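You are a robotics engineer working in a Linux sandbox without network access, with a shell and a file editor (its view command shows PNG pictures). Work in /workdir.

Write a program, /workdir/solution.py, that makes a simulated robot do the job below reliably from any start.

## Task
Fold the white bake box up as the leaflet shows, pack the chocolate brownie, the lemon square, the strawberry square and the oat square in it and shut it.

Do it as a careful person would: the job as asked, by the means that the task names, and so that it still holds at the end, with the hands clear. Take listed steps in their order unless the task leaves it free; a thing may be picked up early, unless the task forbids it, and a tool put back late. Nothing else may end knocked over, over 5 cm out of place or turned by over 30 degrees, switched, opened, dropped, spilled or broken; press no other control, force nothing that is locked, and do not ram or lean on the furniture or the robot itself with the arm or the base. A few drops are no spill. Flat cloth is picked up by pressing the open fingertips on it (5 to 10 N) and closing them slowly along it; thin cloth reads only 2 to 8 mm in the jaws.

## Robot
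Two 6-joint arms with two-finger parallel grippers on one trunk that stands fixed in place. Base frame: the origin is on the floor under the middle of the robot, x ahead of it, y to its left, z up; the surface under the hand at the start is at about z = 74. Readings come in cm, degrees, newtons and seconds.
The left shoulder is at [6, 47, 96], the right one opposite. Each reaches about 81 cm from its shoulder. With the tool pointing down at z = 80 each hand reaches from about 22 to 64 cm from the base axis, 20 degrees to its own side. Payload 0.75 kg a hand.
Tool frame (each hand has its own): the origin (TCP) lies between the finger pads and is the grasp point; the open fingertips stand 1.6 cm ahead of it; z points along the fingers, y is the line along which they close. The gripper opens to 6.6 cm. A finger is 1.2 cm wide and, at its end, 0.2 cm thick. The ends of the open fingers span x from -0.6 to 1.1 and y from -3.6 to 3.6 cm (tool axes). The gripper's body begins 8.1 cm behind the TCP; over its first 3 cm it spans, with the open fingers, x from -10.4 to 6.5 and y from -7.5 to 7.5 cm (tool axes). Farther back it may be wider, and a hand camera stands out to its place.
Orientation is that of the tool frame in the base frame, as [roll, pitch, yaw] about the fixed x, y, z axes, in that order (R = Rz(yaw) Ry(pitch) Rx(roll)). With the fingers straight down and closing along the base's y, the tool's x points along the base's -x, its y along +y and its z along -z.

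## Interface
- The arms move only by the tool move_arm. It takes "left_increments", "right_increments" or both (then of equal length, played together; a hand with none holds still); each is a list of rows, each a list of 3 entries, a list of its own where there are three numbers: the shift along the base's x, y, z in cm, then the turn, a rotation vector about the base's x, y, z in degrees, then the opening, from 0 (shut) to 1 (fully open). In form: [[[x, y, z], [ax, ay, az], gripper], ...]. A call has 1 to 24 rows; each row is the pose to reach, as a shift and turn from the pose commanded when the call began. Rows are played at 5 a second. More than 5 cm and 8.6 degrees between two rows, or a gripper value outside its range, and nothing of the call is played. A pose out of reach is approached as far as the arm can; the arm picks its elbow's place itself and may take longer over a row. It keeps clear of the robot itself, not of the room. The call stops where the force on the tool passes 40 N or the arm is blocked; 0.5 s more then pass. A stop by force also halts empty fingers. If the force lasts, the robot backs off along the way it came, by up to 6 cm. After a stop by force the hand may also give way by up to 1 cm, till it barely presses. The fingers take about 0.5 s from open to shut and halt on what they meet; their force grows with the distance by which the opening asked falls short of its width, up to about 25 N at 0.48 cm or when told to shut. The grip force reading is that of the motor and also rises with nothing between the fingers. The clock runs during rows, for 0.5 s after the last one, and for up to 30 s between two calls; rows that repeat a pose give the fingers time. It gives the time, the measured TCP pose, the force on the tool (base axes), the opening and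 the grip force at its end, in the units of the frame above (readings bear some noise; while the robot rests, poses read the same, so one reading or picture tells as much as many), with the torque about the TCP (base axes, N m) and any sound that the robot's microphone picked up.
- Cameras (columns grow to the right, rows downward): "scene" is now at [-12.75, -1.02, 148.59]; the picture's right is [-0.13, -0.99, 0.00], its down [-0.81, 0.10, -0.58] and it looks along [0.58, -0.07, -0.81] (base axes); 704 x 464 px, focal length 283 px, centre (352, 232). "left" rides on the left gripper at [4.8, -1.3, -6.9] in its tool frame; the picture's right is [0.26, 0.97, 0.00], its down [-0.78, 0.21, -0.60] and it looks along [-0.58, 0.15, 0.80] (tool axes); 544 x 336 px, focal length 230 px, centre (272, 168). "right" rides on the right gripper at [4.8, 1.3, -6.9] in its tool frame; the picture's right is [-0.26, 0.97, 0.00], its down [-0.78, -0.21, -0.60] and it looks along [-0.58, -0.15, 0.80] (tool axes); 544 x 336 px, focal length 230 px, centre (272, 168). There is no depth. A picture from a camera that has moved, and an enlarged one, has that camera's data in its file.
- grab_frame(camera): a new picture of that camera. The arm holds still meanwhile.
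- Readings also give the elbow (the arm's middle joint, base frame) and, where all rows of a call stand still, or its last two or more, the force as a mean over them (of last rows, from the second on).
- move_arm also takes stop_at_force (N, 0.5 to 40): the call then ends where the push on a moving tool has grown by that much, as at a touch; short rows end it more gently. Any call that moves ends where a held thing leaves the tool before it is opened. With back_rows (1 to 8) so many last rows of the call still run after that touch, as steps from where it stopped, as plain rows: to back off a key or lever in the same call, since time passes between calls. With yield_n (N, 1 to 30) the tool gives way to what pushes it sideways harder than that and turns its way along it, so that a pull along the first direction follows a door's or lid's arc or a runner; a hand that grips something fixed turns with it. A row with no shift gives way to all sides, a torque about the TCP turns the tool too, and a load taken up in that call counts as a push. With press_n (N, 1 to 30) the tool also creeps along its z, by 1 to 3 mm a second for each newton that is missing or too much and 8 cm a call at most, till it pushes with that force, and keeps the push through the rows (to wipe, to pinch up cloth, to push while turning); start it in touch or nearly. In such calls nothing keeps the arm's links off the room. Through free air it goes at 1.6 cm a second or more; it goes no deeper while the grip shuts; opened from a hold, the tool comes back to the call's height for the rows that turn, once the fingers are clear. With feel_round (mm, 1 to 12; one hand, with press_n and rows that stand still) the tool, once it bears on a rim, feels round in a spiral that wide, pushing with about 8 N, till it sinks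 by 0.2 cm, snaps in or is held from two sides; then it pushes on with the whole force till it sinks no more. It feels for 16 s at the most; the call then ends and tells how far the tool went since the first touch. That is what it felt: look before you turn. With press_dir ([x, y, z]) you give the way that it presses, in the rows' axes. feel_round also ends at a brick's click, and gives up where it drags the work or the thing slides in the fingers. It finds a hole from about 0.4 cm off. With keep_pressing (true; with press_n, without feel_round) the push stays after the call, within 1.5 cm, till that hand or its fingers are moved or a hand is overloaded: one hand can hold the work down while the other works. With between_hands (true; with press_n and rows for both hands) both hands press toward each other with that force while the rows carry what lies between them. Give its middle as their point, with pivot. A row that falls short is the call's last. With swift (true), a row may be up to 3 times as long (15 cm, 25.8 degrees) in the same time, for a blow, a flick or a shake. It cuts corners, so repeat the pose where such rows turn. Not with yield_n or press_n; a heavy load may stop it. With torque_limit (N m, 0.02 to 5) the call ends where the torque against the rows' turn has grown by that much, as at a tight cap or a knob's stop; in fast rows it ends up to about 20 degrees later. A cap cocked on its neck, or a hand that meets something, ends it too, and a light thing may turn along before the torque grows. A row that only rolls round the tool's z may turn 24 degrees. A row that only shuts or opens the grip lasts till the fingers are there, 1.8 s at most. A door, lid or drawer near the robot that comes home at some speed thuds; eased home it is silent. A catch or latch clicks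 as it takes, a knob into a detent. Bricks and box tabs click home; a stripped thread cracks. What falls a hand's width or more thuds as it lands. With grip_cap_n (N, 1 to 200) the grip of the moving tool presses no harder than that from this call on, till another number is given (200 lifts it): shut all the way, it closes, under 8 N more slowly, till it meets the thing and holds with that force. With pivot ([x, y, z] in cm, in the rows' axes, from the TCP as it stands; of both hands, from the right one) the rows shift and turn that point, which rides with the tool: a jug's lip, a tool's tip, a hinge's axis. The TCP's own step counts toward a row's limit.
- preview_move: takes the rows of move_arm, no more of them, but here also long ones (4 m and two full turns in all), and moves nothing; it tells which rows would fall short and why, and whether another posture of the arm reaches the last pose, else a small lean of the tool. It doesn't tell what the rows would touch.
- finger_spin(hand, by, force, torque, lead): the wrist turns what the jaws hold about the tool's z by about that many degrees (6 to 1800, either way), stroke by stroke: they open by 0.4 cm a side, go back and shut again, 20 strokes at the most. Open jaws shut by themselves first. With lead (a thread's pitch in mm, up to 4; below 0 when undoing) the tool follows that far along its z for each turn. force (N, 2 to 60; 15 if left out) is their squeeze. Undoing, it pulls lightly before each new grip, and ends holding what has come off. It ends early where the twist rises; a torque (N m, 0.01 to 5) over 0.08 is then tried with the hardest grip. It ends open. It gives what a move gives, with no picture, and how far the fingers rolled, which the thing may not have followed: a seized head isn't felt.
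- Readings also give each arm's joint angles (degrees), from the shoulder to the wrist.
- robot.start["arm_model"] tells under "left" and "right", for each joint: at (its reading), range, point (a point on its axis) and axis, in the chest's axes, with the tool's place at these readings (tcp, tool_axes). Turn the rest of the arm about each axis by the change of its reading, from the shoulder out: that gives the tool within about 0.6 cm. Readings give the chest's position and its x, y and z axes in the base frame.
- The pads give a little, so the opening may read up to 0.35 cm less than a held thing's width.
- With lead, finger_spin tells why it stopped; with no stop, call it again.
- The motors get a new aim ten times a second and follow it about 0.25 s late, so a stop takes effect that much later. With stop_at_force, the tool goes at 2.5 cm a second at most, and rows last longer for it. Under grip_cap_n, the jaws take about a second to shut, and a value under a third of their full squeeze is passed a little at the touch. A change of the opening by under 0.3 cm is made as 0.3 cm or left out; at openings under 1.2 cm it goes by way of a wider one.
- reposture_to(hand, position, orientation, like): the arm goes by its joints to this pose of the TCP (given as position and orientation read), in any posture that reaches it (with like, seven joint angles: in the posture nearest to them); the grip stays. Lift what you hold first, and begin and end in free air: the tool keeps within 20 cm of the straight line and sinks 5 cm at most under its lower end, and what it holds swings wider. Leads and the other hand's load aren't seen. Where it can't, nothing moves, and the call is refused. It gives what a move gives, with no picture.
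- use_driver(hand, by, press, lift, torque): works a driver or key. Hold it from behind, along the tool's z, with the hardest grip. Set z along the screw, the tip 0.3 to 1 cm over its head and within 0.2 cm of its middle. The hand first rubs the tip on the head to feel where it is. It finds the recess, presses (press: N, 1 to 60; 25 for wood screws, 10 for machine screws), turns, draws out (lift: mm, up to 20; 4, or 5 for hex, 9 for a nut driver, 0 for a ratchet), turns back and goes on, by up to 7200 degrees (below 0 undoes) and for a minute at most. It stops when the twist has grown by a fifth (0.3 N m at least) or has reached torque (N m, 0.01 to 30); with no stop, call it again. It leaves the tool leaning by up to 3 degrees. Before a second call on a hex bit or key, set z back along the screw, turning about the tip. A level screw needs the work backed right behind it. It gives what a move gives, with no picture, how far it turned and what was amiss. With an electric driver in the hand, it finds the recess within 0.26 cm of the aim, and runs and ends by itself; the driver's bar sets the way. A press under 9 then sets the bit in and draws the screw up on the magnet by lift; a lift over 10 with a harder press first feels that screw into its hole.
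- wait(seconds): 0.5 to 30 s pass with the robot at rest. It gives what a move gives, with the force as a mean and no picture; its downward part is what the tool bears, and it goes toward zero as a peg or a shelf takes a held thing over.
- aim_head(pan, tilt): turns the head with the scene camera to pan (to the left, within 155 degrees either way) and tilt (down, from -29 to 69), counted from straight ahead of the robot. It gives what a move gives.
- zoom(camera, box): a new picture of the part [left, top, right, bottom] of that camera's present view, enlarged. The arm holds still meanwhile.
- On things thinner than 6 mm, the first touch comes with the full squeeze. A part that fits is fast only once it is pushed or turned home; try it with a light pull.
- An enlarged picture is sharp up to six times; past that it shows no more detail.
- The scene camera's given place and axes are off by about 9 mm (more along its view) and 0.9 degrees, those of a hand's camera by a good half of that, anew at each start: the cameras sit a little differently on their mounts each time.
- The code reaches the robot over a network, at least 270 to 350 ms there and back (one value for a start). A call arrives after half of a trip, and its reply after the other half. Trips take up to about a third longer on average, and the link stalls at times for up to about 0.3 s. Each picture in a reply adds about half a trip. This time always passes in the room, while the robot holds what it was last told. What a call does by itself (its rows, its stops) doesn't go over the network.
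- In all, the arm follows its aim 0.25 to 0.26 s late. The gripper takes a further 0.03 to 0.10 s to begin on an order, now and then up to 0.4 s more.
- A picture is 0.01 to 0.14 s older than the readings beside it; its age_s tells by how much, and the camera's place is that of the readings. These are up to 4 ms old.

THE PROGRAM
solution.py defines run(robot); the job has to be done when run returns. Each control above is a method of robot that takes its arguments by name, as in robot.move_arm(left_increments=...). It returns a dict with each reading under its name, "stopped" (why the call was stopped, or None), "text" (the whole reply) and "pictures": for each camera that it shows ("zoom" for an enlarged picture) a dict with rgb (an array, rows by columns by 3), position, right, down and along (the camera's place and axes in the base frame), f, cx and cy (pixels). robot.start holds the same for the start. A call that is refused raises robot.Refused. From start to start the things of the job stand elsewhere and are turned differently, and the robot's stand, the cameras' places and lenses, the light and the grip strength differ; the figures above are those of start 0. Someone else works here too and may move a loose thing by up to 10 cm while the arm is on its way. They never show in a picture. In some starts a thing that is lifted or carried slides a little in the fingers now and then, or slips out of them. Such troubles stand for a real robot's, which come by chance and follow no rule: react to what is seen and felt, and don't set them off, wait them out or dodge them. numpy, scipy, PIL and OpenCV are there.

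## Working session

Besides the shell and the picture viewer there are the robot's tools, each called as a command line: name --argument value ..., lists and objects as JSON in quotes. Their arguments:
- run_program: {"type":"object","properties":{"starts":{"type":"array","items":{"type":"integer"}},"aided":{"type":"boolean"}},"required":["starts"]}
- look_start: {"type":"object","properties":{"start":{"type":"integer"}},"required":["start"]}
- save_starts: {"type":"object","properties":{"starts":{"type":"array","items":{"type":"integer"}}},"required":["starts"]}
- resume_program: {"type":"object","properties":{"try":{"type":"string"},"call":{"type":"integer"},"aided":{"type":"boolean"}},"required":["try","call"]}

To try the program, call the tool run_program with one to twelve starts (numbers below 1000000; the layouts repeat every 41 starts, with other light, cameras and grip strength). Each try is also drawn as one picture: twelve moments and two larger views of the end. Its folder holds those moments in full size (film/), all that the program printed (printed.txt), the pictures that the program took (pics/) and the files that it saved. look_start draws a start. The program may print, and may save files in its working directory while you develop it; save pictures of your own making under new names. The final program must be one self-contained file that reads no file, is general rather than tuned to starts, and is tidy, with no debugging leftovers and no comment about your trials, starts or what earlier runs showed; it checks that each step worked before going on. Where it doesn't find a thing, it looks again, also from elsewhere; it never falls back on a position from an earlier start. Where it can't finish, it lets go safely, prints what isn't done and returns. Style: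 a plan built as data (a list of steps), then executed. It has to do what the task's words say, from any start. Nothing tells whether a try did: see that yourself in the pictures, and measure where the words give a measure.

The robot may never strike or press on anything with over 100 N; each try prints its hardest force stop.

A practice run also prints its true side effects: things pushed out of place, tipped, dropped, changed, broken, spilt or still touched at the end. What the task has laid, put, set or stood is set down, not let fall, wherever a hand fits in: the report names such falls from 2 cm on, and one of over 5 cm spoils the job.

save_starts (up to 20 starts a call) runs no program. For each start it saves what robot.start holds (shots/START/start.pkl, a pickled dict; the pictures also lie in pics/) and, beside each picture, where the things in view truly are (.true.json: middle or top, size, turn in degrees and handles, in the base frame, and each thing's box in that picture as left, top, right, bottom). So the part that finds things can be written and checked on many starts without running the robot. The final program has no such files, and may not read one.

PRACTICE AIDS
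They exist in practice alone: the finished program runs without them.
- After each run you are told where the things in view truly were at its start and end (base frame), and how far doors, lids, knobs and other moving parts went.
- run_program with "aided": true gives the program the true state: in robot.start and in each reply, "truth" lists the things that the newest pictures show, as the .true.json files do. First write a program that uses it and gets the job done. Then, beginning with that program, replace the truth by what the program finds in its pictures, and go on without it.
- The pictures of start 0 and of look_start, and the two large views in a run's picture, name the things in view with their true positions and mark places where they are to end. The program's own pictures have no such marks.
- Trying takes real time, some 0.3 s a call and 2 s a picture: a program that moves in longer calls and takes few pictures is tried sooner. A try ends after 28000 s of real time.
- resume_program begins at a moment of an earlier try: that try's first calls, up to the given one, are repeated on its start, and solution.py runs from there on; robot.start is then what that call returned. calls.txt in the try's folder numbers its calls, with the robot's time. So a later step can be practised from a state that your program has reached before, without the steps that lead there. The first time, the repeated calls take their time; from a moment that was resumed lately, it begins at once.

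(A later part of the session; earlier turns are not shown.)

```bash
    poses = ear_poses(bench, name, np.linspace(start, goal, 11), pinch)
    before = poses[0].shifted(-1.3 * bench.on(name, PANELS[name].crease)[1][:, 2] * [1, 1, 0])
    bench.approach("left", before.shifted(UP * 5))
    bench.expect_folding(name, goal, [PANELS[name].parent])
    bench.move("left", before, step=1.5, hold=2)
    bench.home_in("left", 0.3)
    with suppress(Trouble):
        bench.move("left", *poses, jaw=0.6, hold=2, grip_cap_n=15)
    back = ear_poses(bench, name, np.linspace(goal, springs_back_to(goal) - 15, 5), pinch)
    bench.move("left", *back, back[-1].shifted(UP * 5), jaw=0.8)


def hold_inner_wall(bench):
    """The right hand holds the flat inner wall down, out of the way of the work on the sides and ears."""
    working = sweep_poses(bench, "right side", [60, 160])
    with bench.supposing(bench.sight.place, {"left side": 82, "right side": 82}):
        for name in ("left front ear", "right front ear"):
            working += ear_poses(bench, name, [0, 45, 90, 110], False) + ear_poses(bench, name, [55, 90], True)
        pose = holding_pose(bench, "right", bench.at(0, -16.3), working)
    bench.hold_down("right", pose, 17)


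def place_for_sides(bench):
    return bench.clear_of_slate((max(38.5, bench.near_edge + 14.5), 25, 0), ((-13.5, -20), (13.5, 0)))


def place_for_inner_wall(bench):
    return bench.clear_of_slate(place_for_sides(bench), ((-3, -23), (3, 0)))


def place_for_wings(bench):
    return bench.clear_of_slate((max(39.5, bench.near_edge + 13.5), 15, 0), ((-9, -10), (9, 0)))


# --------------------------------------------------------------------------
# Rolling the front wall over the ears
# --------------------------------------------------------------------------

FRONT = PANELS["front wall"].crease[1]
LATCHED = {"front wall": 89.4, "wall top": 86, "inner wall": 93.3}
SPRUNG = {"front wall": 58, "wall top": 33, "inner wall": 84}


def roll_poses(bench, tilt):
    """The right hand's outer finger raises the front wall, then its inner one takes the inner wall round."""
    def pose(lean, y, z, gap=FULL_GAP):
        R = leaning(bench.way(-1, 0), tilt) @ leaning(bench.way(0, -1), lean) @ pointing_down(bench.way(0, 1))
        return Pose(bench.at(-1, FRONT + y, z + 0.6 * (sine(tilt) - 0.2)), R, gap, -1)

    def raising(angle, clear):
        out = CARD / 2 + clear
        return pose(30, -4 * cosine(angle) - out * sine(angle), CARD / 2 + 4 * sine(angle) - out * cosine(angle))

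    def rolling(top, inner, lean):
        folds = {"front wall": 91, "wall top": top, "inner wall": inner}
        _, y, z = bench.within(bench.on("inner wall", PANELS["inner wall"].crease - [0, 3.7, CARD / 2], folds)[0])
        gap = (y - FRONT + 0.05) / cosine(lean)
        return pose(lean, -0.05, z - gap * sine(lean), gap)

    start = min(bench.sight.fold("front wall"), 80)
    stages = [(6, 81, 30), (7, 97, 28), (9, 112, 24), (12, 125, 20), (18, 133, 15), (28, 135, 8), (50, 122, 2)]
    return [raising(start - 3, 1.2), *[raising(a, 0.2 * cosine(a)) for a in np.linspace(start, 91, 6)],
            *[rolling(*stage) for stage in stages]]


def rolling_tilt(bench):
    """How well the right arm can roll the wall, and how far it best tilts toward the robot for that."""
    return max((bench.ease("right", *roll_poses(bench, tilt)[::2], roll_poses(bench, tilt)[-1]) - tilt / 100, tilt)
               for tilt in (12, 20, 28, 34))


@cache
def place_for_rolling(bench):
    def merit(place):
        with bench.supposing(place):
            return rolling_tilt(bench)[0] - abs(place[0] - 35) / 50 - abs(place[2]) / 100

    return max((bench.clear_of_slate((max(x, bench.near_edge + 6.5), 14.5, yaw), ((-9, -9.6), (9, 0)), ((-5, -13.5), (2, 0)))
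                for x in (31, 33, 35) for yaw in (0, 10, 20)), key=merit)


def pressing_pose(bench, spot):
    """How the left hand best sets its shut fingertips on a spot beside the right one."""
    def merit(pose):
        return min(slack("left", pose) / 3, *(hands_apart({"left": way, "right": bench.arms["right"].wanted})
                                              for way in (pose, pose.backed(5))))

    return max((Pose(spot, leaning(heading(toward), lean) @ pointing_down(heading(closing)), 0.0)
                for lean in (20, 30, 40) for toward in range(30, 121, 15) for closing in range(0, 360, 45)), key=merit)


def press_tabs_home(bench):
    """The right hand keeps the two walls lightly together; both hands push down until the tabs click."""
    right, clicks = bench.arms["right"], bench.rig.clicks
    clamp = right.wanted.shifted(UP * (right.now(-1).tip - right.wanted.tip)[2]).but(push=-4 * UP)
    bench.move("right", clamp)
    bench.withdraw("left")
    presser = pressing_pose(bench, bench.at(6, FRONT + 0.45, 5.5))
    bench.travel("left", presser.backed(12))
    bench.move("left", presser.backed(2).shifted(UP * 0.7), presser.shifted(UP * 0.8), hold=2)
    bench.home_in("left")
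    bench.move("left", presser.shifted(-UP * 0.2).but(push=-8 * UP), hold=3)
    with suppress(Trouble):
        for force in (14, 20, 26, 31, 35, 38, 41):
            clamp = clamp.shifted(-UP * 0.2).but(push=-8 * UP)
            bench.move("right", clamp, hold=3, grip_cap_n=6)
            bench.move("left", presser.shifted(-UP * 0.3).but(push=-force * UP), hold=3)
            if bench.rig.clicks > clicks + 1 or bench.arms["left"].force[2] > 35:
                break
    loose = clamp.but(gap=1.6, width=None, push=np.zeros(3)).shifted(bench.way(0, -0.3))
    bench.move("right", loose, hold=3)
    bench.move("left", presser.shifted(UP), presser.backed(8), hold=2)
    loose = loose.but(gap=FULL_GAP).shifted(bench.way(0, -2) + UP * 2)
    bench.move("right", loose, loose.shifted(bench.way(0, -2) + UP * 5), step=1, jaw=0.6)
    return bench.rig.clicks > clicks


def roll_front(bench, _):
    poses = roll_poses(bench, rolling_tilt(bench)[1])
    bench.hold_down("left", holding_pose(bench, "left", bench.at(0, 1), poses[:1] + poses[6:]), 18)
    bench.approach("right", poses[0].shifted(UP * 6 + bench.way(0, -2)))
    for name, angle in SPRUNG.items():
        bench.sight.expect_fold(name, angle, 13)
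    bench.move("right", poses[0], hold=2)
    bench.home_in("right", 0.25)
    for part in (poses[1:7], *([pose] for pose in poses[7:])):
        bench.move("right", *part, step=0.6, jaw=0.4, spin=3, hold=2, grip_cap_n=15)
    bench.move("right", poses[-1].but(gap=0, width=0.9), hold=5, grip_cap_n=200)
    if press_tabs_home(bench):
        for name, angle in LATCHED.items():
            bench.sight.expect_fold(name, angle, 13 if name == "front wall" else 1)
    for name in PANELS:
        if "side" in name or "front ear" in name:
            bench.sight.expect_fold(name, 87.5, 2.5)
EOF
cat > src/g_lid.py <<'EOF'


# --------------------------------------------------------------------------
# The back wall and the lid
# --------------------------------------------------------------------------

def from_behind(bench, lean):
    return leaning(bench.way(0, 1), lean) @ pointing_down(bench.way(0, 1))


def on_flap(bench, lid, depth):
    """The shut fingers at the foot of the flap, that much deeper than touching it."""
    flap = bench.sight.fold("lid flap")
    beyond = (0.7 * cosine(flap) + CARD / 2) / sine(flap) + 0.15 - depth
    tip = bench.on("lid", PANELS["lid flap"].crease + [0, beyond, 0.7], {"back wall": 0, "lid": lid})[0]
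    return Pose(tip, from_behind(bench, 51), 0.0)


def on_back(bench, name, radius, wall, lid, lean=51):
    """The shut fingers on the outside of the back wall or the lid."""
    spot = (0, PANELS[name].crease[1] + radius)
    pose = touching(bench, name, spot, {"back wall": wall, "lid": lid}, from_behind(bench, lean), 0)
    return pose.shifted(UP * max(0.0, TABLE + 0.7 - pose.tip[2]))


def on_hinge(bench, wall, force):
    """The shut fingers in the corner under the lid's hinge, pushing along the back wall."""
    tip, axes = bench.on("back wall", PANELS["lid"].crease + [0, 0.3, 0.4], {"back wall": wall})
    return Pose(tip, from_behind(bench, 51), 0.0, push=-force * axes[:, 1])


def on_front(bench):
    """The right hand's fingertips on top of the front wall."""
    return Pose(bench.at(0, FRONT + 0.8, 5.6), leaning(bench.way(0, -1), 40) @ pointing_down(bench.way(1, 0)))


def hold_front_wall(bench):
    bench.hold_down("right", on_front(bench), 15)


def scoop_lid(bench, _):
    """Lift the lid by its flap until it is past upright, and let it back gently."""
    start = max(0.0, bench.sight.fold("lid"))
    before = on_flap(bench, start, -3.2)
    bench.approach("left", before.shifted(UP * 5))
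    bench.expect_folding("lid", 100, ["back wall", "lid flap"])
    bench.move("left", before, hold=2)
    bench.home_in("left", 0.3)
    arc = [on_flap(bench, lid, 0.65) for lid in (*np.linspace(start, 100, 11), *range(90, 39, -10))]
    bench.move("left", *arc, on_flap(bench, 36, -2.5), step=1.5)


def raise_back_wall(bench, _):
    """Slide down the lid to its hinge, lift that off the table, then push the back wall upright."""
    sight, wall = bench.sight, max(0.0, bench.sight.fold("back wall"))
    under = [on_back(bench, "lid", 13, wall, lid, 70) for lid in np.linspace(sight.fold("lid") - 19, 80 - wall, 5)]
    down = [on_back(bench, "lid", radius, wall, lid - wall, lean) for radius, lid, lean in ((8, 80, 60), (4, 78, 52), (1.6, 76, 51))]
    bench.approach("left", under[0].shifted(bench.way(0, 5)), 8)
    bench.expect_folding("back wall", 45, ["lid"])
    bench.move("left", *under, *down, on_hinge(bench, wall, 0).shifted(bench.way(0, 0.8)), step=1.5, hold=2)
    bench.home_in("left")
    lift = [on_hinge(bench, angle, 9) for angle in np.linspace(wall, 38, 7)]
    bench.move("left", on_hinge(bench, wall, 9), hold=3)
    bench.move("left", *lift, lift[-1], lift[-2], lift[-3], on_hinge(bench, 14, 4), step=0.5)
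    bench.move("left", on_back(bench, "back wall", 3.8, 14, 50).shifted(bench.way(0, 3.5)), step=1)
    sight.expect_fold("lid", 55, 8)
    if bench.look() and sight.fold("back wall") < 7:
        raise Trouble("the back wall stayed down")
    bench.expect_folding("back wall", 90, ["lid", "lid flap"])
    push = [on_back(bench, "back wall", 3.8, angle, 50) for angle in range(18, 91, 12)]
    bench.move("left", *push, *push[:0:-1], push[1].shifted(bench.way(0, 8) + UP * 2), step=1.5)


def at_front(bench, y, z):
    """The right hand's open fingers side by side, their foremost corners at a place over or before the box."""
    R = leaning(bench.way(0, -1), 38) @ pointing_down(bench.way(1, 0))
    return Pose(bench.at(0, y - 0.6 * cosine(38), z - 0.6 * sine(38)), R)


def tucking(bench, slope, flap, radius):
    """The same on the flap's face, where the lid and the flap point in these directions."""
    folds = {"back wall": 86, "lid": slope - 86, "lid flap": flap - slope}
    _, y, z = bench.within(bench.on("lid flap", PANELS["lid flap"].crease + [0, radius, -CARD / 2], folds)[0])
    return at_front(bench, y, max(z, 6.4))


def astride(bench, wall, lean, gap=FULL_GAP):
    """The left hand with its lower fingertip on the back wall."""
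    tip = bench.on("back wall", PANELS["back wall"].crease + [0, 3.5, -CARD / 2], {"back wall": wall})[0]
    return Pose(tip, from_behind(bench, lean), gap, 1, push=0.11 * max(0, wall - 40) * bench.way(0, -1))


def bowing(bench, lid):
    """The same, bowed so far that the upper fingertip holds the lid at an angle."""
    return astride(bench, 89, 90 - lid + np.degrees(np.arcsin(1.75 * sine(lid) / FULL_GAP)))


def shutting_ease(bench):
    return min(bench.ease("left", on_flap(bench, 0, -3.2), on_flap(bench, 100, 0), on_hinge(bench, 0, 0),
                          astride(bench, 70, 66), bowing(bench, 72), bowing(bench, 98)),
               bench.ease("right", on_front(bench), at_front(bench, -6.6, 6.4), at_front(bench, -14, 7)))


def shut_lid(bench, _):
    """The left hand brings the back wall up and the lid down; the right stops the box, then tucks the flap in."""
    sight, stop, wall = bench.sight, at_front(bench, FRONT - 0.15, 4.2), min(bench.sight.fold("back wall") - 6, 50)
    bench.approach("right", stop.shifted(bench.way(0, -1.5) + UP * 4), 9)
    bench.move("right", stop.shifted(bench.way(0, -1.5)), stop, hold=2)
    bench.home_in("right")
    first = on_back(bench, "back wall", 3.5, wall, 50)
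    bench.approach("left", first.shifted(bench.way(0, 9) + UP * 3), 5)
    bench.move("left", first.shifted(bench.way(0, 2)), hold=2)
    bench.home_in("left", 0.3)
    bows, open_folds = {lid: bowing(bench, lid) for lid in (62, 72, 76, 80, 83, 87, 91, 95)}, sight.folds
    try:
        bench.move("left", first, on_back(bench, "back wall", 3.5, wall + 16, 50, 56), astride(bench, 66, 60, 0.0),
                   astride(bench, 70, 64, 0.0), step=1.5)
        bench.move("left", astride(bench, 70, 66), astride(bench, 80, 62), astride(bench, 89, 56), bows[62], bows[72],
                   step=1.5, spin=4, jaw=1)
        bench.move("right", at_front(bench, -12, 4.5), at_front(bench, -12.5, 9.4), hold=2)
        sight.expect_place(sight.place + bench.way(0, -0.4), 0.3)
        for name, angle, spread in (("back wall", 88, 2), ("lid", 70, 4), ("lid flap", sight.fold("lid flap"), 4)):
            sight.expect_fold(name, angle, spread)
        bench.look()
        slope, flap = sight.fold("back wall") + sight.fold("lid"), sight.fold("lid flap")
        sight.expect_place(sight.place + bench.way(0, -0.3), 0.5)
        bench.move("right", tucking(bench, slope, slope + flap, 3.2).shifted(bench.way(0, -1.2)),
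                   *[tucking(bench, slope, angle, 3.3) for angle in np.linspace(slope + flap, 262, 4)], step=0.8)
        for lid, sunk, radius in ((76, 2, 3.3), (80, 6, 3.0), (83, 10, 2.2)):
            bench.rig.move({"left": [bows[lid]], "right": [tucking(bench, slope + sunk, 268, radius)]}, spin=2, step=0.5)
        bench.move("right", at_front(bench, -8.2, 6.7), at_front(bench, -14, 7), step=1)
        bench.move("left", bows[87], bows[91], bows[95], spin=2, hold=2)
        off = bows[95].but(push=np.zeros(3))
        bench.move("left", off.shifted(bench.way(0, 0.6) + UP * 0.6), off.shifted(bench.way(0, 2) + UP * 3), step=0.5)
    finally:
        bench.expect_either({"back wall": 88, "lid": 90, "lid flap": 88},
                            {name: open_folds[NUMBER[name]] + 5 for name in ("back wall", "lid", "lid flap")})


def press_lid(bench, _):
    """Press a lid whose flap is in, but that stands ajar, with a fingertip."""
    spot = bench.on("lid", PANELS["lid flap"].crease + [0, -2, -CARD / 2])[0]
    pose = Pose(spot, leaning(bench.way(0, 1), 15) @ pointing_down(bench.way(1, 0)), 0.0)
    bench.approach("left", pose.shifted(UP * 3))
    bench.sight.doubt(["back wall", "lid"], 4)
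    bench.move("left", pose.but(tip=bench.at(0, -5.7, 5.3), push=-6 * UP), step=0.6, hold=3)
    bench.move("left", pose.shifted(UP * 3), step=0.6)
EOF
cat > src/h_pack.py <<'EOF'


# --------------------------------------------------------------------------
# Packing
# --------------------------------------------------------------------------

SLOTS = [(3.1, 3.3), (-3.1, 3.3), (3.1, -2.9), (-3.1, -2.9)]
LEANS = [s * lean for lean in (1, 12, 20, 26, 31, 36, 41) for s in (-1, 1)]
CAKE_GRIP, SNUG, LOOSE = 4.0, CAKE_WIDTH - 1.0, CAKE_WIDTH + 0.5


@dataclass(order=True)
class Way:
    """How a cake gets from one place to another: the same hand and lean at both keep it level."""
    merit: float
    hand: str
    lean: float
    closing_there: float
    closing_here: float


def cake_grip(middle, closing, lean, gap=FULL_GAP):
    """The fingers on two sides of a cake, leaning about the line along which they close."""
    R = turn(heading(closing), lean) @ pointing_down(heading(closing))
    return Pose(middle + 0.8 * R[:, 2] * [1, 1, 0] + UP * (0.45 + 0.6 * sine(abs(lean)) - CAKE_HEIGHT / 2), R, gap)


def grips(bench, cake, gap, neighbours):
    """For each hand and lean, how well the hand gets at a cake in a place, and along which bearing best."""
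    def merit(hand, pose):
        over = pose.shifted(UP * 6)
        ease = bench.ease(hand, pose, over)
        if ease < 0:
            return ease
        return min(ease, 2 * bench.clearance(hand, pose, fingers=True), 2 * bench.clearance(hand, over),
                   *(0.5 + 2 * neighbour.gap_to(finger_points(pose)).min() for neighbour in neighbours))

    return {(hand, lean): max((merit(hand, cake_grip(cake.middle, cake.yaw + k, lean, gap)), cake.yaw + k)
                              for k in range(0, 360, 90)) for hand in SIDE for lean in LEANS}


def best_way(there, here):
    return max(Way(min(there[key][0], here[key][0]) - abs(key[1]) / 300, *key, there[key][1], here[key][1]) for key in there)


def in_slot(bench, slot):
    return Cake(bench.at(*slot, CARD + CAKE_HEIGHT / 2), bench.sight.place[2])


def in_tray(bench, cake):
    return outside(cake.outline(), bench.sight.place, 8.3).max() < 0


def cakes_packed(bench):
    return sum(in_tray(bench, cake) for cake in bench.cakes.values())


def packing_ways(bench):
    """For each cake that is not yet in a slot, the slot that it is best given and the way there."""
    slots, loose = [in_slot(bench, slot) for slot in SLOTS], []
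    for cake in bench.cakes.values():
        taken = [slot for slot in slots if outside(cake.outline(), slot.place, CAKE_WIDTH / 2).max() < 0.8]
        slots = [slot for slot in slots if slot not in taken]
        loose += [] if taken else [cake]
    taking = [grips(bench, cake, FULL_GAP, bench.beside(cake)) for cake in loose]
    laying = [grips(bench, slot, LOOSE, [cake for cake in bench.cakes.values() if cake not in loose]) for slot in slots]
    ways = [[best_way(there, here) for here in laying] for there in taking]
    order = max(permutations(range(len(slots)), len(loose)),
                key=lambda order: sum(np.sqrt(max(row[k].merit, 0)) for row, k in zip(ways, order)))
    return [(cake, slots[k], row[k]) for cake, row, k in zip(loose, ways, order)]


def relay(bench, cake, slot):
    """A free spot on the slate from which a cake can get to its slot, and the way to that spot."""
    there, here, options = grips(bench, cake, FULL_GAP, bench.beside(cake)), grips(bench, slot, LOOSE, []), []
    for along in range(-12, 13, 3):
        spot = Cake(np.array([*placed(np.array([0, along]), bench.slate), TABLE + SLATE_HEIGHT + CAKE_HEIGHT / 2]), bench.slate[2])
        if all(np.linalg.norm(spot.middle - other.middle) > 7 for other in bench.cakes.values()):
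            between = grips(bench, spot, FULL_GAP, bench.beside(cake))
            way = best_way(there, between)
            options.append((cake, spot, replace(way, merit=min(way.merit, best_way(between, here).merit))))
    return max(options, key=lambda option: option[2], default=None)


@cache
def place_for_packing(bench):
    def merit(place):
        with bench.supposing(place, {"back wall": 38, "lid": 50}):
            ease = shutting_ease(bench)
            return ease if ease < 0.2 else min(ease, 0.6) + sum(np.sqrt(max(way.merit, 0)) for _, _, way in packing_ways(bench))

    return max((bench.clear_of_slate((max(x, bench.near_edge + 8.5), y, 0), ((-9, -10.5), (9, 0)))
                for x in (31, 35, 39) for y in (4, 8)), key=merit)


def holds_cake(arm):
    return SNUG + 0.12 < arm.width < CAKE_WIDTH + 0.2


def take_cake(bench, cake, way):
    """Look at a cake from just above, grip it lightly and lift it."""
    hand = way.hand
    bench.travel(hand, cake_grip(cake.middle, way.closing_there, way.lean).shifted(UP * 7))
    seen = fit_cake(bench.sight, bench.rig.shot(hand), bench.white[hand], cake.middle, 1.8)
    if seen.fit < 0.7 * cake.fit or np.linalg.norm(seen.middle - cake.middle) > 1.5:
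        raise Trouble("a cake is not where it was")
    pose = cake_grip(seen.middle, way.closing_there + (seen.yaw - way.closing_there + 45) % 90 - 45, way.lean)
    bench.move(hand, pose.shifted(UP * 2.4), hold=2)
    bench.home_in(hand)
    bench.move(hand, pose, step=1.2, hold=2)
    bench.home_in(hand, 0.25)
    bench.move(hand, pose.but(gap=LOOSE + 0.2), hold=0)
    bench.move(hand, pose.but(gap=SNUG), hold=4, grip_cap_n=CAKE_GRIP)
    if not holds_cake(bench.arms[hand]):
        raise Trouble("the grip missed a cake")
    bench.move(hand, pose.but(gap=SNUG).shifted(UP), step=1)
    return pose.but(gap=LOOSE)


def lay_cake(bench, hand, pose):
    """Carry a cake low, over the other cakes and the box's walls, and set it down."""
    held = pose.but(gap=SNUG).shifted(UP * 0.2)
    under = 0.45 + 0.6 * np.hypot(*pose.R[:2, 2])

    def height(point):
        return under + np.interp(outside(point, bench.sight.place, 8.8), [5, 8], [5.9, 3.9])

    bench.travel(hand, held.shifted(UP * (TABLE + height(held.tip) - held.tip[2])), height)
    bench.home_in(hand, 0.3)
    if not holds_cake(bench.arms[hand]):
        raise Trouble("a cake has slipped out")
    bench.move(hand, held.shifted(UP * 2.3), step=1.5, hold=2)
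    bench.home_in(hand)
    bench.move(hand, held, step=0.8, hold=2)
    bench.home_in(hand)
    bench.move(hand, held.but(gap=pose.gap), hold=3)
    bench.move(hand, pose.shifted(UP * 2), pose.shifted(UP * 6), step=2)


def pack_cake(bench, _):
    """Move the first cake that has a way to a free slot there, or else move one nearer on the slate."""
    ways = packing_ways(bench)
    free = [(cake, slot, way) for cake, slot, way in ways
            if all(other.gap_to(slot.outline()).min() > 0.2 for other in bench.beside(cake))]
    moves = chain_of(free, (relay(bench, cake, slot) for cake, slot, _ in free))
    cake, goal, way = next((move for move in moves if move and move[2].merit > 0), (None, None, None))
    if not way:
        raise Trouble("no hand can take a cake to the box")
    taken = take_cake(bench, cake, way)
    try:
        lay_cake(bench, way.hand, cake_grip(goal.middle, way.closing_here, way.lean, LOOSE))
    except Trouble:
        if holds_cake(bench.arms[way.hand]):
            lay_cake(bench, way.hand, taken)
        raise
EOF
cat > src/z_plan.py <<'EOF'


# --------------------------------------------------------------------------
# The plan
# --------------------------------------------------------------------------

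@dataclass
class Step:
    """An action is repeated until what is then seen reaches the aim; after the last try, the least will do."""
    name: str
    act: Callable           # takes the bench and the number of the try
    measure: Callable
    aim: float
    least: float
    tries: int
    place: Callable = None  # where the box is to stand
    hold: Callable = None   # how the right hand holds it down
    look: Callable = Bench.check


def folded(*names):
    """The measure that adds up these creases' angles."""
    return lambda bench: sum(map(bench.sight.fold, names))


def lever(name, goal):
    return partial(stroke, crease=name, panel=name, goal=goal, gives=name)


def make_plan():
    sides = ["right side", "left side"]
    steps = [Step("find the flat box", survey, lambda bench: len(bench.white), 3, 3, 4),
             Step("find the cakes", lambda bench, _: bench.find_cakes(), lambda bench: len(bench.cakes), 4, 4, 2)]
    steps += [Step(f"crease the {name}", lever(name, 95), folded(name), 34, 25, 8, place_for_sides) for name in sides]
    steps += [Step(f"stand the {name} up", partial(sweep, name=name), folded(name), 82, 78, 4, place_for_sides,
                   hold_inner_wall) for name in sides]
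    steps += [Step(f"turn the {name} in", partial(fold_ear, name=name, goal=goal), folded(name), aim, aim - 4, 6,
                   place_for_sides, hold_inner_wall)
              for name, goal, aim in (("left back ear", 174, 87), ("right back ear", 174, 87),
                                      ("left front ear", 162, 79), ("right front ear", 162, 79))]
    steps += [Step("crease the inner wall", partial(stroke, crease="wall top", panel="inner wall", goal=170, gives="inner wall"),
                   folded("wall top", "inner wall"), 90, 84, 9, place_for_inner_wall),
              Step("raise the front wall", partial(stroke, crease="front wall", panel="wall top", goal=97, gives="front wall"),
                   folded("front wall"), 43, 36, 7, place_for_inner_wall)]
    steps += [Step(f"square the {name}", partial(square_up, name=name), folded(name), 82, 70, 1, place_for_inner_wall)
              for name in sides]
    steps += [Step("roll the inner wall into its slots", roll_front, folded(*LATCHED), 260, 260, 4, place_for_rolling)]
    steps += [Step(f"turn the {name} in", lever(name, 178), folded(name), 93, 90, 9, place_for_wings)
              for name in ("left lid wing", "right lid wing")]
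    steps += [Step("turn the lid flap in", lever("lid flap", 107), folded("lid flap"), 52, 45, 7, place_for_wings),
              Step("crease the lid", scoop_lid, folded("lid"), 36, 30, 4, place_for_packing, hold_front_wall),
              Step("raise the back wall", raise_back_wall, folded("back wall"), 30, 24, 4, None, hold_front_wall),
              Step("pack the cakes", pack_cake, cakes_packed, 4, 4, 12, look=Bench.check_with_cakes),
              Step("shut the lid", shut_lid, folded("back wall", "lid"), 166, 166, 4),
              Step("press the lid home", press_lid, folded("back wall", "lid"), 177, 174, 2)]
    return steps


def perform(bench, step):
    for attempt in range(step.tries):
        if step.measure(bench) >= step.aim:
            return
        try:
            if step.place:
                bring(bench, step.place(bench))
            bench.hold_with(step.hold)
            step.act(bench, attempt)
        except Trouble as trouble:
            print(f"{step.name}: {trouble}")
            bench.back_off()
        step.look(bench)
    if step.measure(bench) < step.least:
        raise Trouble("its tries are used up")


def run(robot):
    bench, steps = Bench(robot), make_plan()
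    for k, step in enumerate(steps):
        try:
            perform(bench, step)
        except Trouble as trouble:
            print(f"Stopped at '{step.name}': {trouble}. Not done: {'; '.join(rest.name for rest in steps[k:])}.")
            bench.back_off()
            return
    print("The box is folded, packed and shut.")
EOF
python3 - <<'EOF'
import re
def sub(f,a,b,n=1):
    s=open(f).read(); assert a in s,(f,a); open(f,'w').write(s.replace(a,b,n))
sub('src/a_base.py','from functools import partial\nfrom itertools import permutations\n','from functools import cache, partial\nfrom itertools import permutations\nfrom typing import Callable\n')
sub('src/b_box.py','EDGE_POINT, EDGE_OUT','PANELS_ON = {name: [other for other, panel in PANELS.items() if panel.parent == name] for name in PANELS}\nEDGE_POINT, EDGE_OUT')
sub('src/c_sight.py','    def loosen(self','''    def doubt(self, names, spread):
        for name in names:
            self.expect_fold(name, self.fold(name), spread)

    def loosen(self''')
sub('src/c_taste.py','@dataclass\nclass Cake:','@dataclass(eq=False)\nclass Cake:')
sub('src/c_taste.py','''    def gap_to(self, points):
        """How far points stay from the cake."""
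        beside = outside(points, np.array([*self.middle[:2], self.yaw]), CAKE_WIDTH / 2)
''','''    @property
    def place(self):
        return np.array([*self.middle[:2], self.yaw])

    def outline(self):
        """Points round the cake at half its height."""
        corners = placed(rectangle([-CAKE_WIDTH / 2] * 2, [CAKE_WIDTH / 2] * 2), self.place)
        return np.insert(np.linspace(corners, np.roll(corners, 1, 0), 6).reshape(-1, 2), 2, self.middle[2], axis=1)

    def gap_to(self, points):
        """How far points stay from the cake."""
        beside = outside(points, self.place, CAKE_WIDTH / 2)
''')
sub('src/d_rig.py','    def toward(self','''    def backed(self, by):
        return self.shifted(-by * self.R[:, 2])

    def toward(self''')
sub('src/d_rig.py','''            return getattr(self.robot, control)(**arguments)
        except self.robot.Refused as refusal:
            raise Trouble(f"{control} was refused: {refusal}")
''','''            reply = getattr(self.robot, control)(**arguments)
        except self.robot.Refused as refusal:
            raise Trouble(f"{control} was refused: {refusal}")
        self.clicks += sum(line.count("click") for line in reply["text"].splitlines() if "heard" in line)
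        return reply
''')
sub('src/d_rig.py','''        self.clicks += sum(line.count("click") for line in self.reply["text"].splitlines() if "heard" in line)
''','')
f='src/e_work.py'
sub(f,'''        self.holding = False        # whether the right hand holds the box down
''','''        self.holding = None         # how the right hand holds the box down
        self.guesses = [{}]         # the folds to try at the next look, likeliest first
''')
sub(f,'''    def supposing(self, place):
        """Reckon for a while as if the box stood elsewhere."""
        index, actual = self.sight.PART["place"], self.sight.place
        self.sight.x[index] = place
        try:
            yield
        finally:
            self.sight.x[index] = actual
''','''    def supposing(self, place, folds={}):
        """Reckon for a while as if the box stood elsewhere or were folded otherwise."""
        actual = self.sight.x.copy()
        self.sight.x[self.sight.PART["place"].start:] = [*place, *self.folds_but(folds)]
        try:
            yield
        finally:
            self.sight.x = actual
''')
sub(f,'''        angles = [folds.get(panel, angle) for panel, angle in zip(PANELS, self.sight.folds)]
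        R, t = (part[NUMBER[name]] for part in panel_frames(angles))
''','''        R, t = (part[NUMBER[name]] for part in panel_frames(self.folds_but(folds)))
''')
sub(f,'    def on(self, name','''    def folds_but(self, folds):
        return [folds.get(name, angle) for name, angle in zip(PANELS, self.sight.folds)]

    def on(self, name''')
sub(f,'height or self.corners()[:, 2].max() - TABLE + 3','height or max(7, self.corners()[:, 2].max() - TABLE + 3)')
sub(f,'        self.holding &= hand != "right"\n','        self.holding = self.holding if hand == "left" else None\n')
sub(f,'pose.shifted(-pose.R[:, 2] * 0.6), pose.shifted(UP * 2 - pose.R[:, 2] * 5), step=2)\n','''pose.backed(0.6), pose.backed(5).shifted(UP * 2), step=2)

    def back_off(self):
        """Get both hands clear, as far as that can be done."""
        for act in (self.withdraw, self.park, self.park):
            for hand in SIDE:
                with suppress(Trouble):
                    act(hand)
''')
sub(f,'''        self.holding |= hand == "right"

    def let_go(self):
        if self.holding:
            self.withdraw("right")
            self.park("right")
''','''
    def hold_with(self, hold):
        """Let the right hand hold the box in a way, or not at all."""
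        if self.holding and hold is not self.holding:
            self.withdraw("right")
            self.park("right")
        if hold and not self.holding:
            hold(self)
            self.holding = hold
''')
sub(f,'        self.let_go()\n','        self.hold_with(None)\n')
sub(f,'''    def look(self):
        return self.sight.see(self.rig.close_up(self.overview, self.corners()))
''','''    def expect_folding(self, name, goal, neighbours):
        """A crease is about to be bent toward an angle. It may stay as it is, and its neighbours may give."""
        start, end = self.sight.fold(name), springs_back_to(goal)
        self.sight.doubt(neighbours, 4)
        self.sight.expect_fold(name, (start + max(start, end)) / 2, max(4, (end - start) / 4))

    def expect_either(self, *guesses):
        self.guesses = guesses

    def look(self):
        """See the box, taking the guess at its folds that fits best."""
        sight, shot = self.sight, self.rig.close_up(self.overview, self.corners())

        def fit(guess):
            with self.supposing(sight.place, guess):
                return np.nansum(sight.evidence(shot, sight.rough_fit(shot, sight.x)) - 0.4)

        if len(self.guesses) > 1:
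            for name, angle in max(self.guesses, key=fit).items():
                sight.expect_fold(name, angle, 8)
        self.guesses = [{}]
        return sight.see(shot)
''')
sub(f,'self.sight.loosen(1.0, 8.0)','self.sight.loosen(1.0, 2.9)')
sub(f,'    def base_height(','''    def check_with_cakes(self):
        self.check()
        self.find_cakes()

    def beside(self, cake):
        return [other for other in self.cakes.values() if other is not cake]

    def base_height(''')
sub(f,'    bench.find_cakes()\n','')
sub(f,'def bring(bench, goal, leeway):\n    """Slide the box to a place, unless it stands there already to within the leeway."""','def bring(bench, goal):\n    """Slide the box to a place, unless it stands about there already."""')
sub(f,'if attempt else leeway)','if attempt else [1.5, 1.5, 4])')
sub(f,'bench.let_go()','bench.hold_with(None)')
sub('src/f_fold.py','''def springs_back_to(angle):
    return 0.59 * angle - 7


''','')
sub('src/b_box.py','def lineage(','''def springs_back_to(angle):
    """Where a crease comes to rest that was bent this far."""
    return 0.59 * angle - 7


def lineage(''')
sub('src/h_pack.py','''    moves = chain_of(free, (relay(bench, cake, slot) for cake, slot, _ in free))
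    cake, goal, way = next((move for move in moves if move and move[2].merit > 0), (None, None, None))
    if not way:
        raise Trouble("no hand can take a cake to the box")
''','''    moves = [move for move in free if move[2].merit > 0] \\
        or [move for cake, slot, _ in free for move in relays(bench, cake, slot)]
    if not moves:
        raise Trouble("no hand can take a cake to the box")
    cake, goal, way = moves[0]
''')
sub('src/h_pack.py','''def relay(bench, cake, slot):
    """A free spot on the slate from which a cake can get to its slot, and the way to that spot."""''','''def relays(bench, cake, slot):
    """The ways to free spots on the slate from which a cake can get to its slot, best first."""''')
sub('src/h_pack.py','    return max(options, key=lambda option: option[2], default=None)','    return sorted((option for option in options if option[2].merit > 0), key=lambda option: option[2], reverse=True)')
EOF
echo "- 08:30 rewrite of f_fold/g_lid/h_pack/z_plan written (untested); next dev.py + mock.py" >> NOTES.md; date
```

```text
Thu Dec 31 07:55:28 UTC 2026
```

```bash
cd /workdir; wc -l src/*; cat src/[a-z]_*.py > /tmp/all.py; python3 -m py_compile /tmp/all.py && echo ok; python3 -m pyflakes /tmp/all.py 2>&1 | head; grep -n "expect_either\|def back_off\|def hold_with\|def relays" src/*.py; nproc
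```

```text
   177 src/a_base.py
   114 src/b_box.py
   316 src/c_sight.py
   116 src/c_taste.py
   209 src/d_rig.py
    96 src/dev.py
   405 src/e_work.py
   363 src/f_fold.py
   147 src/g_lid.py
   156 src/h_pack.py
    85 src/z_plan.py
  2184 total
ok
python3.13: No module named pyflakes
src/e_work.py:185:    def back_off(self):
src/e_work.py:208:    def hold_with(self, hold):
src/e_work.py:225:    def expect_either(self, *guesses):
src/g_lid.py:136:        bench.expect_either({"back wall": 88, "lid": 90, "lid flap": 88},
src/h_pack.py:73:def relays(bench, cake, slot):
2
```

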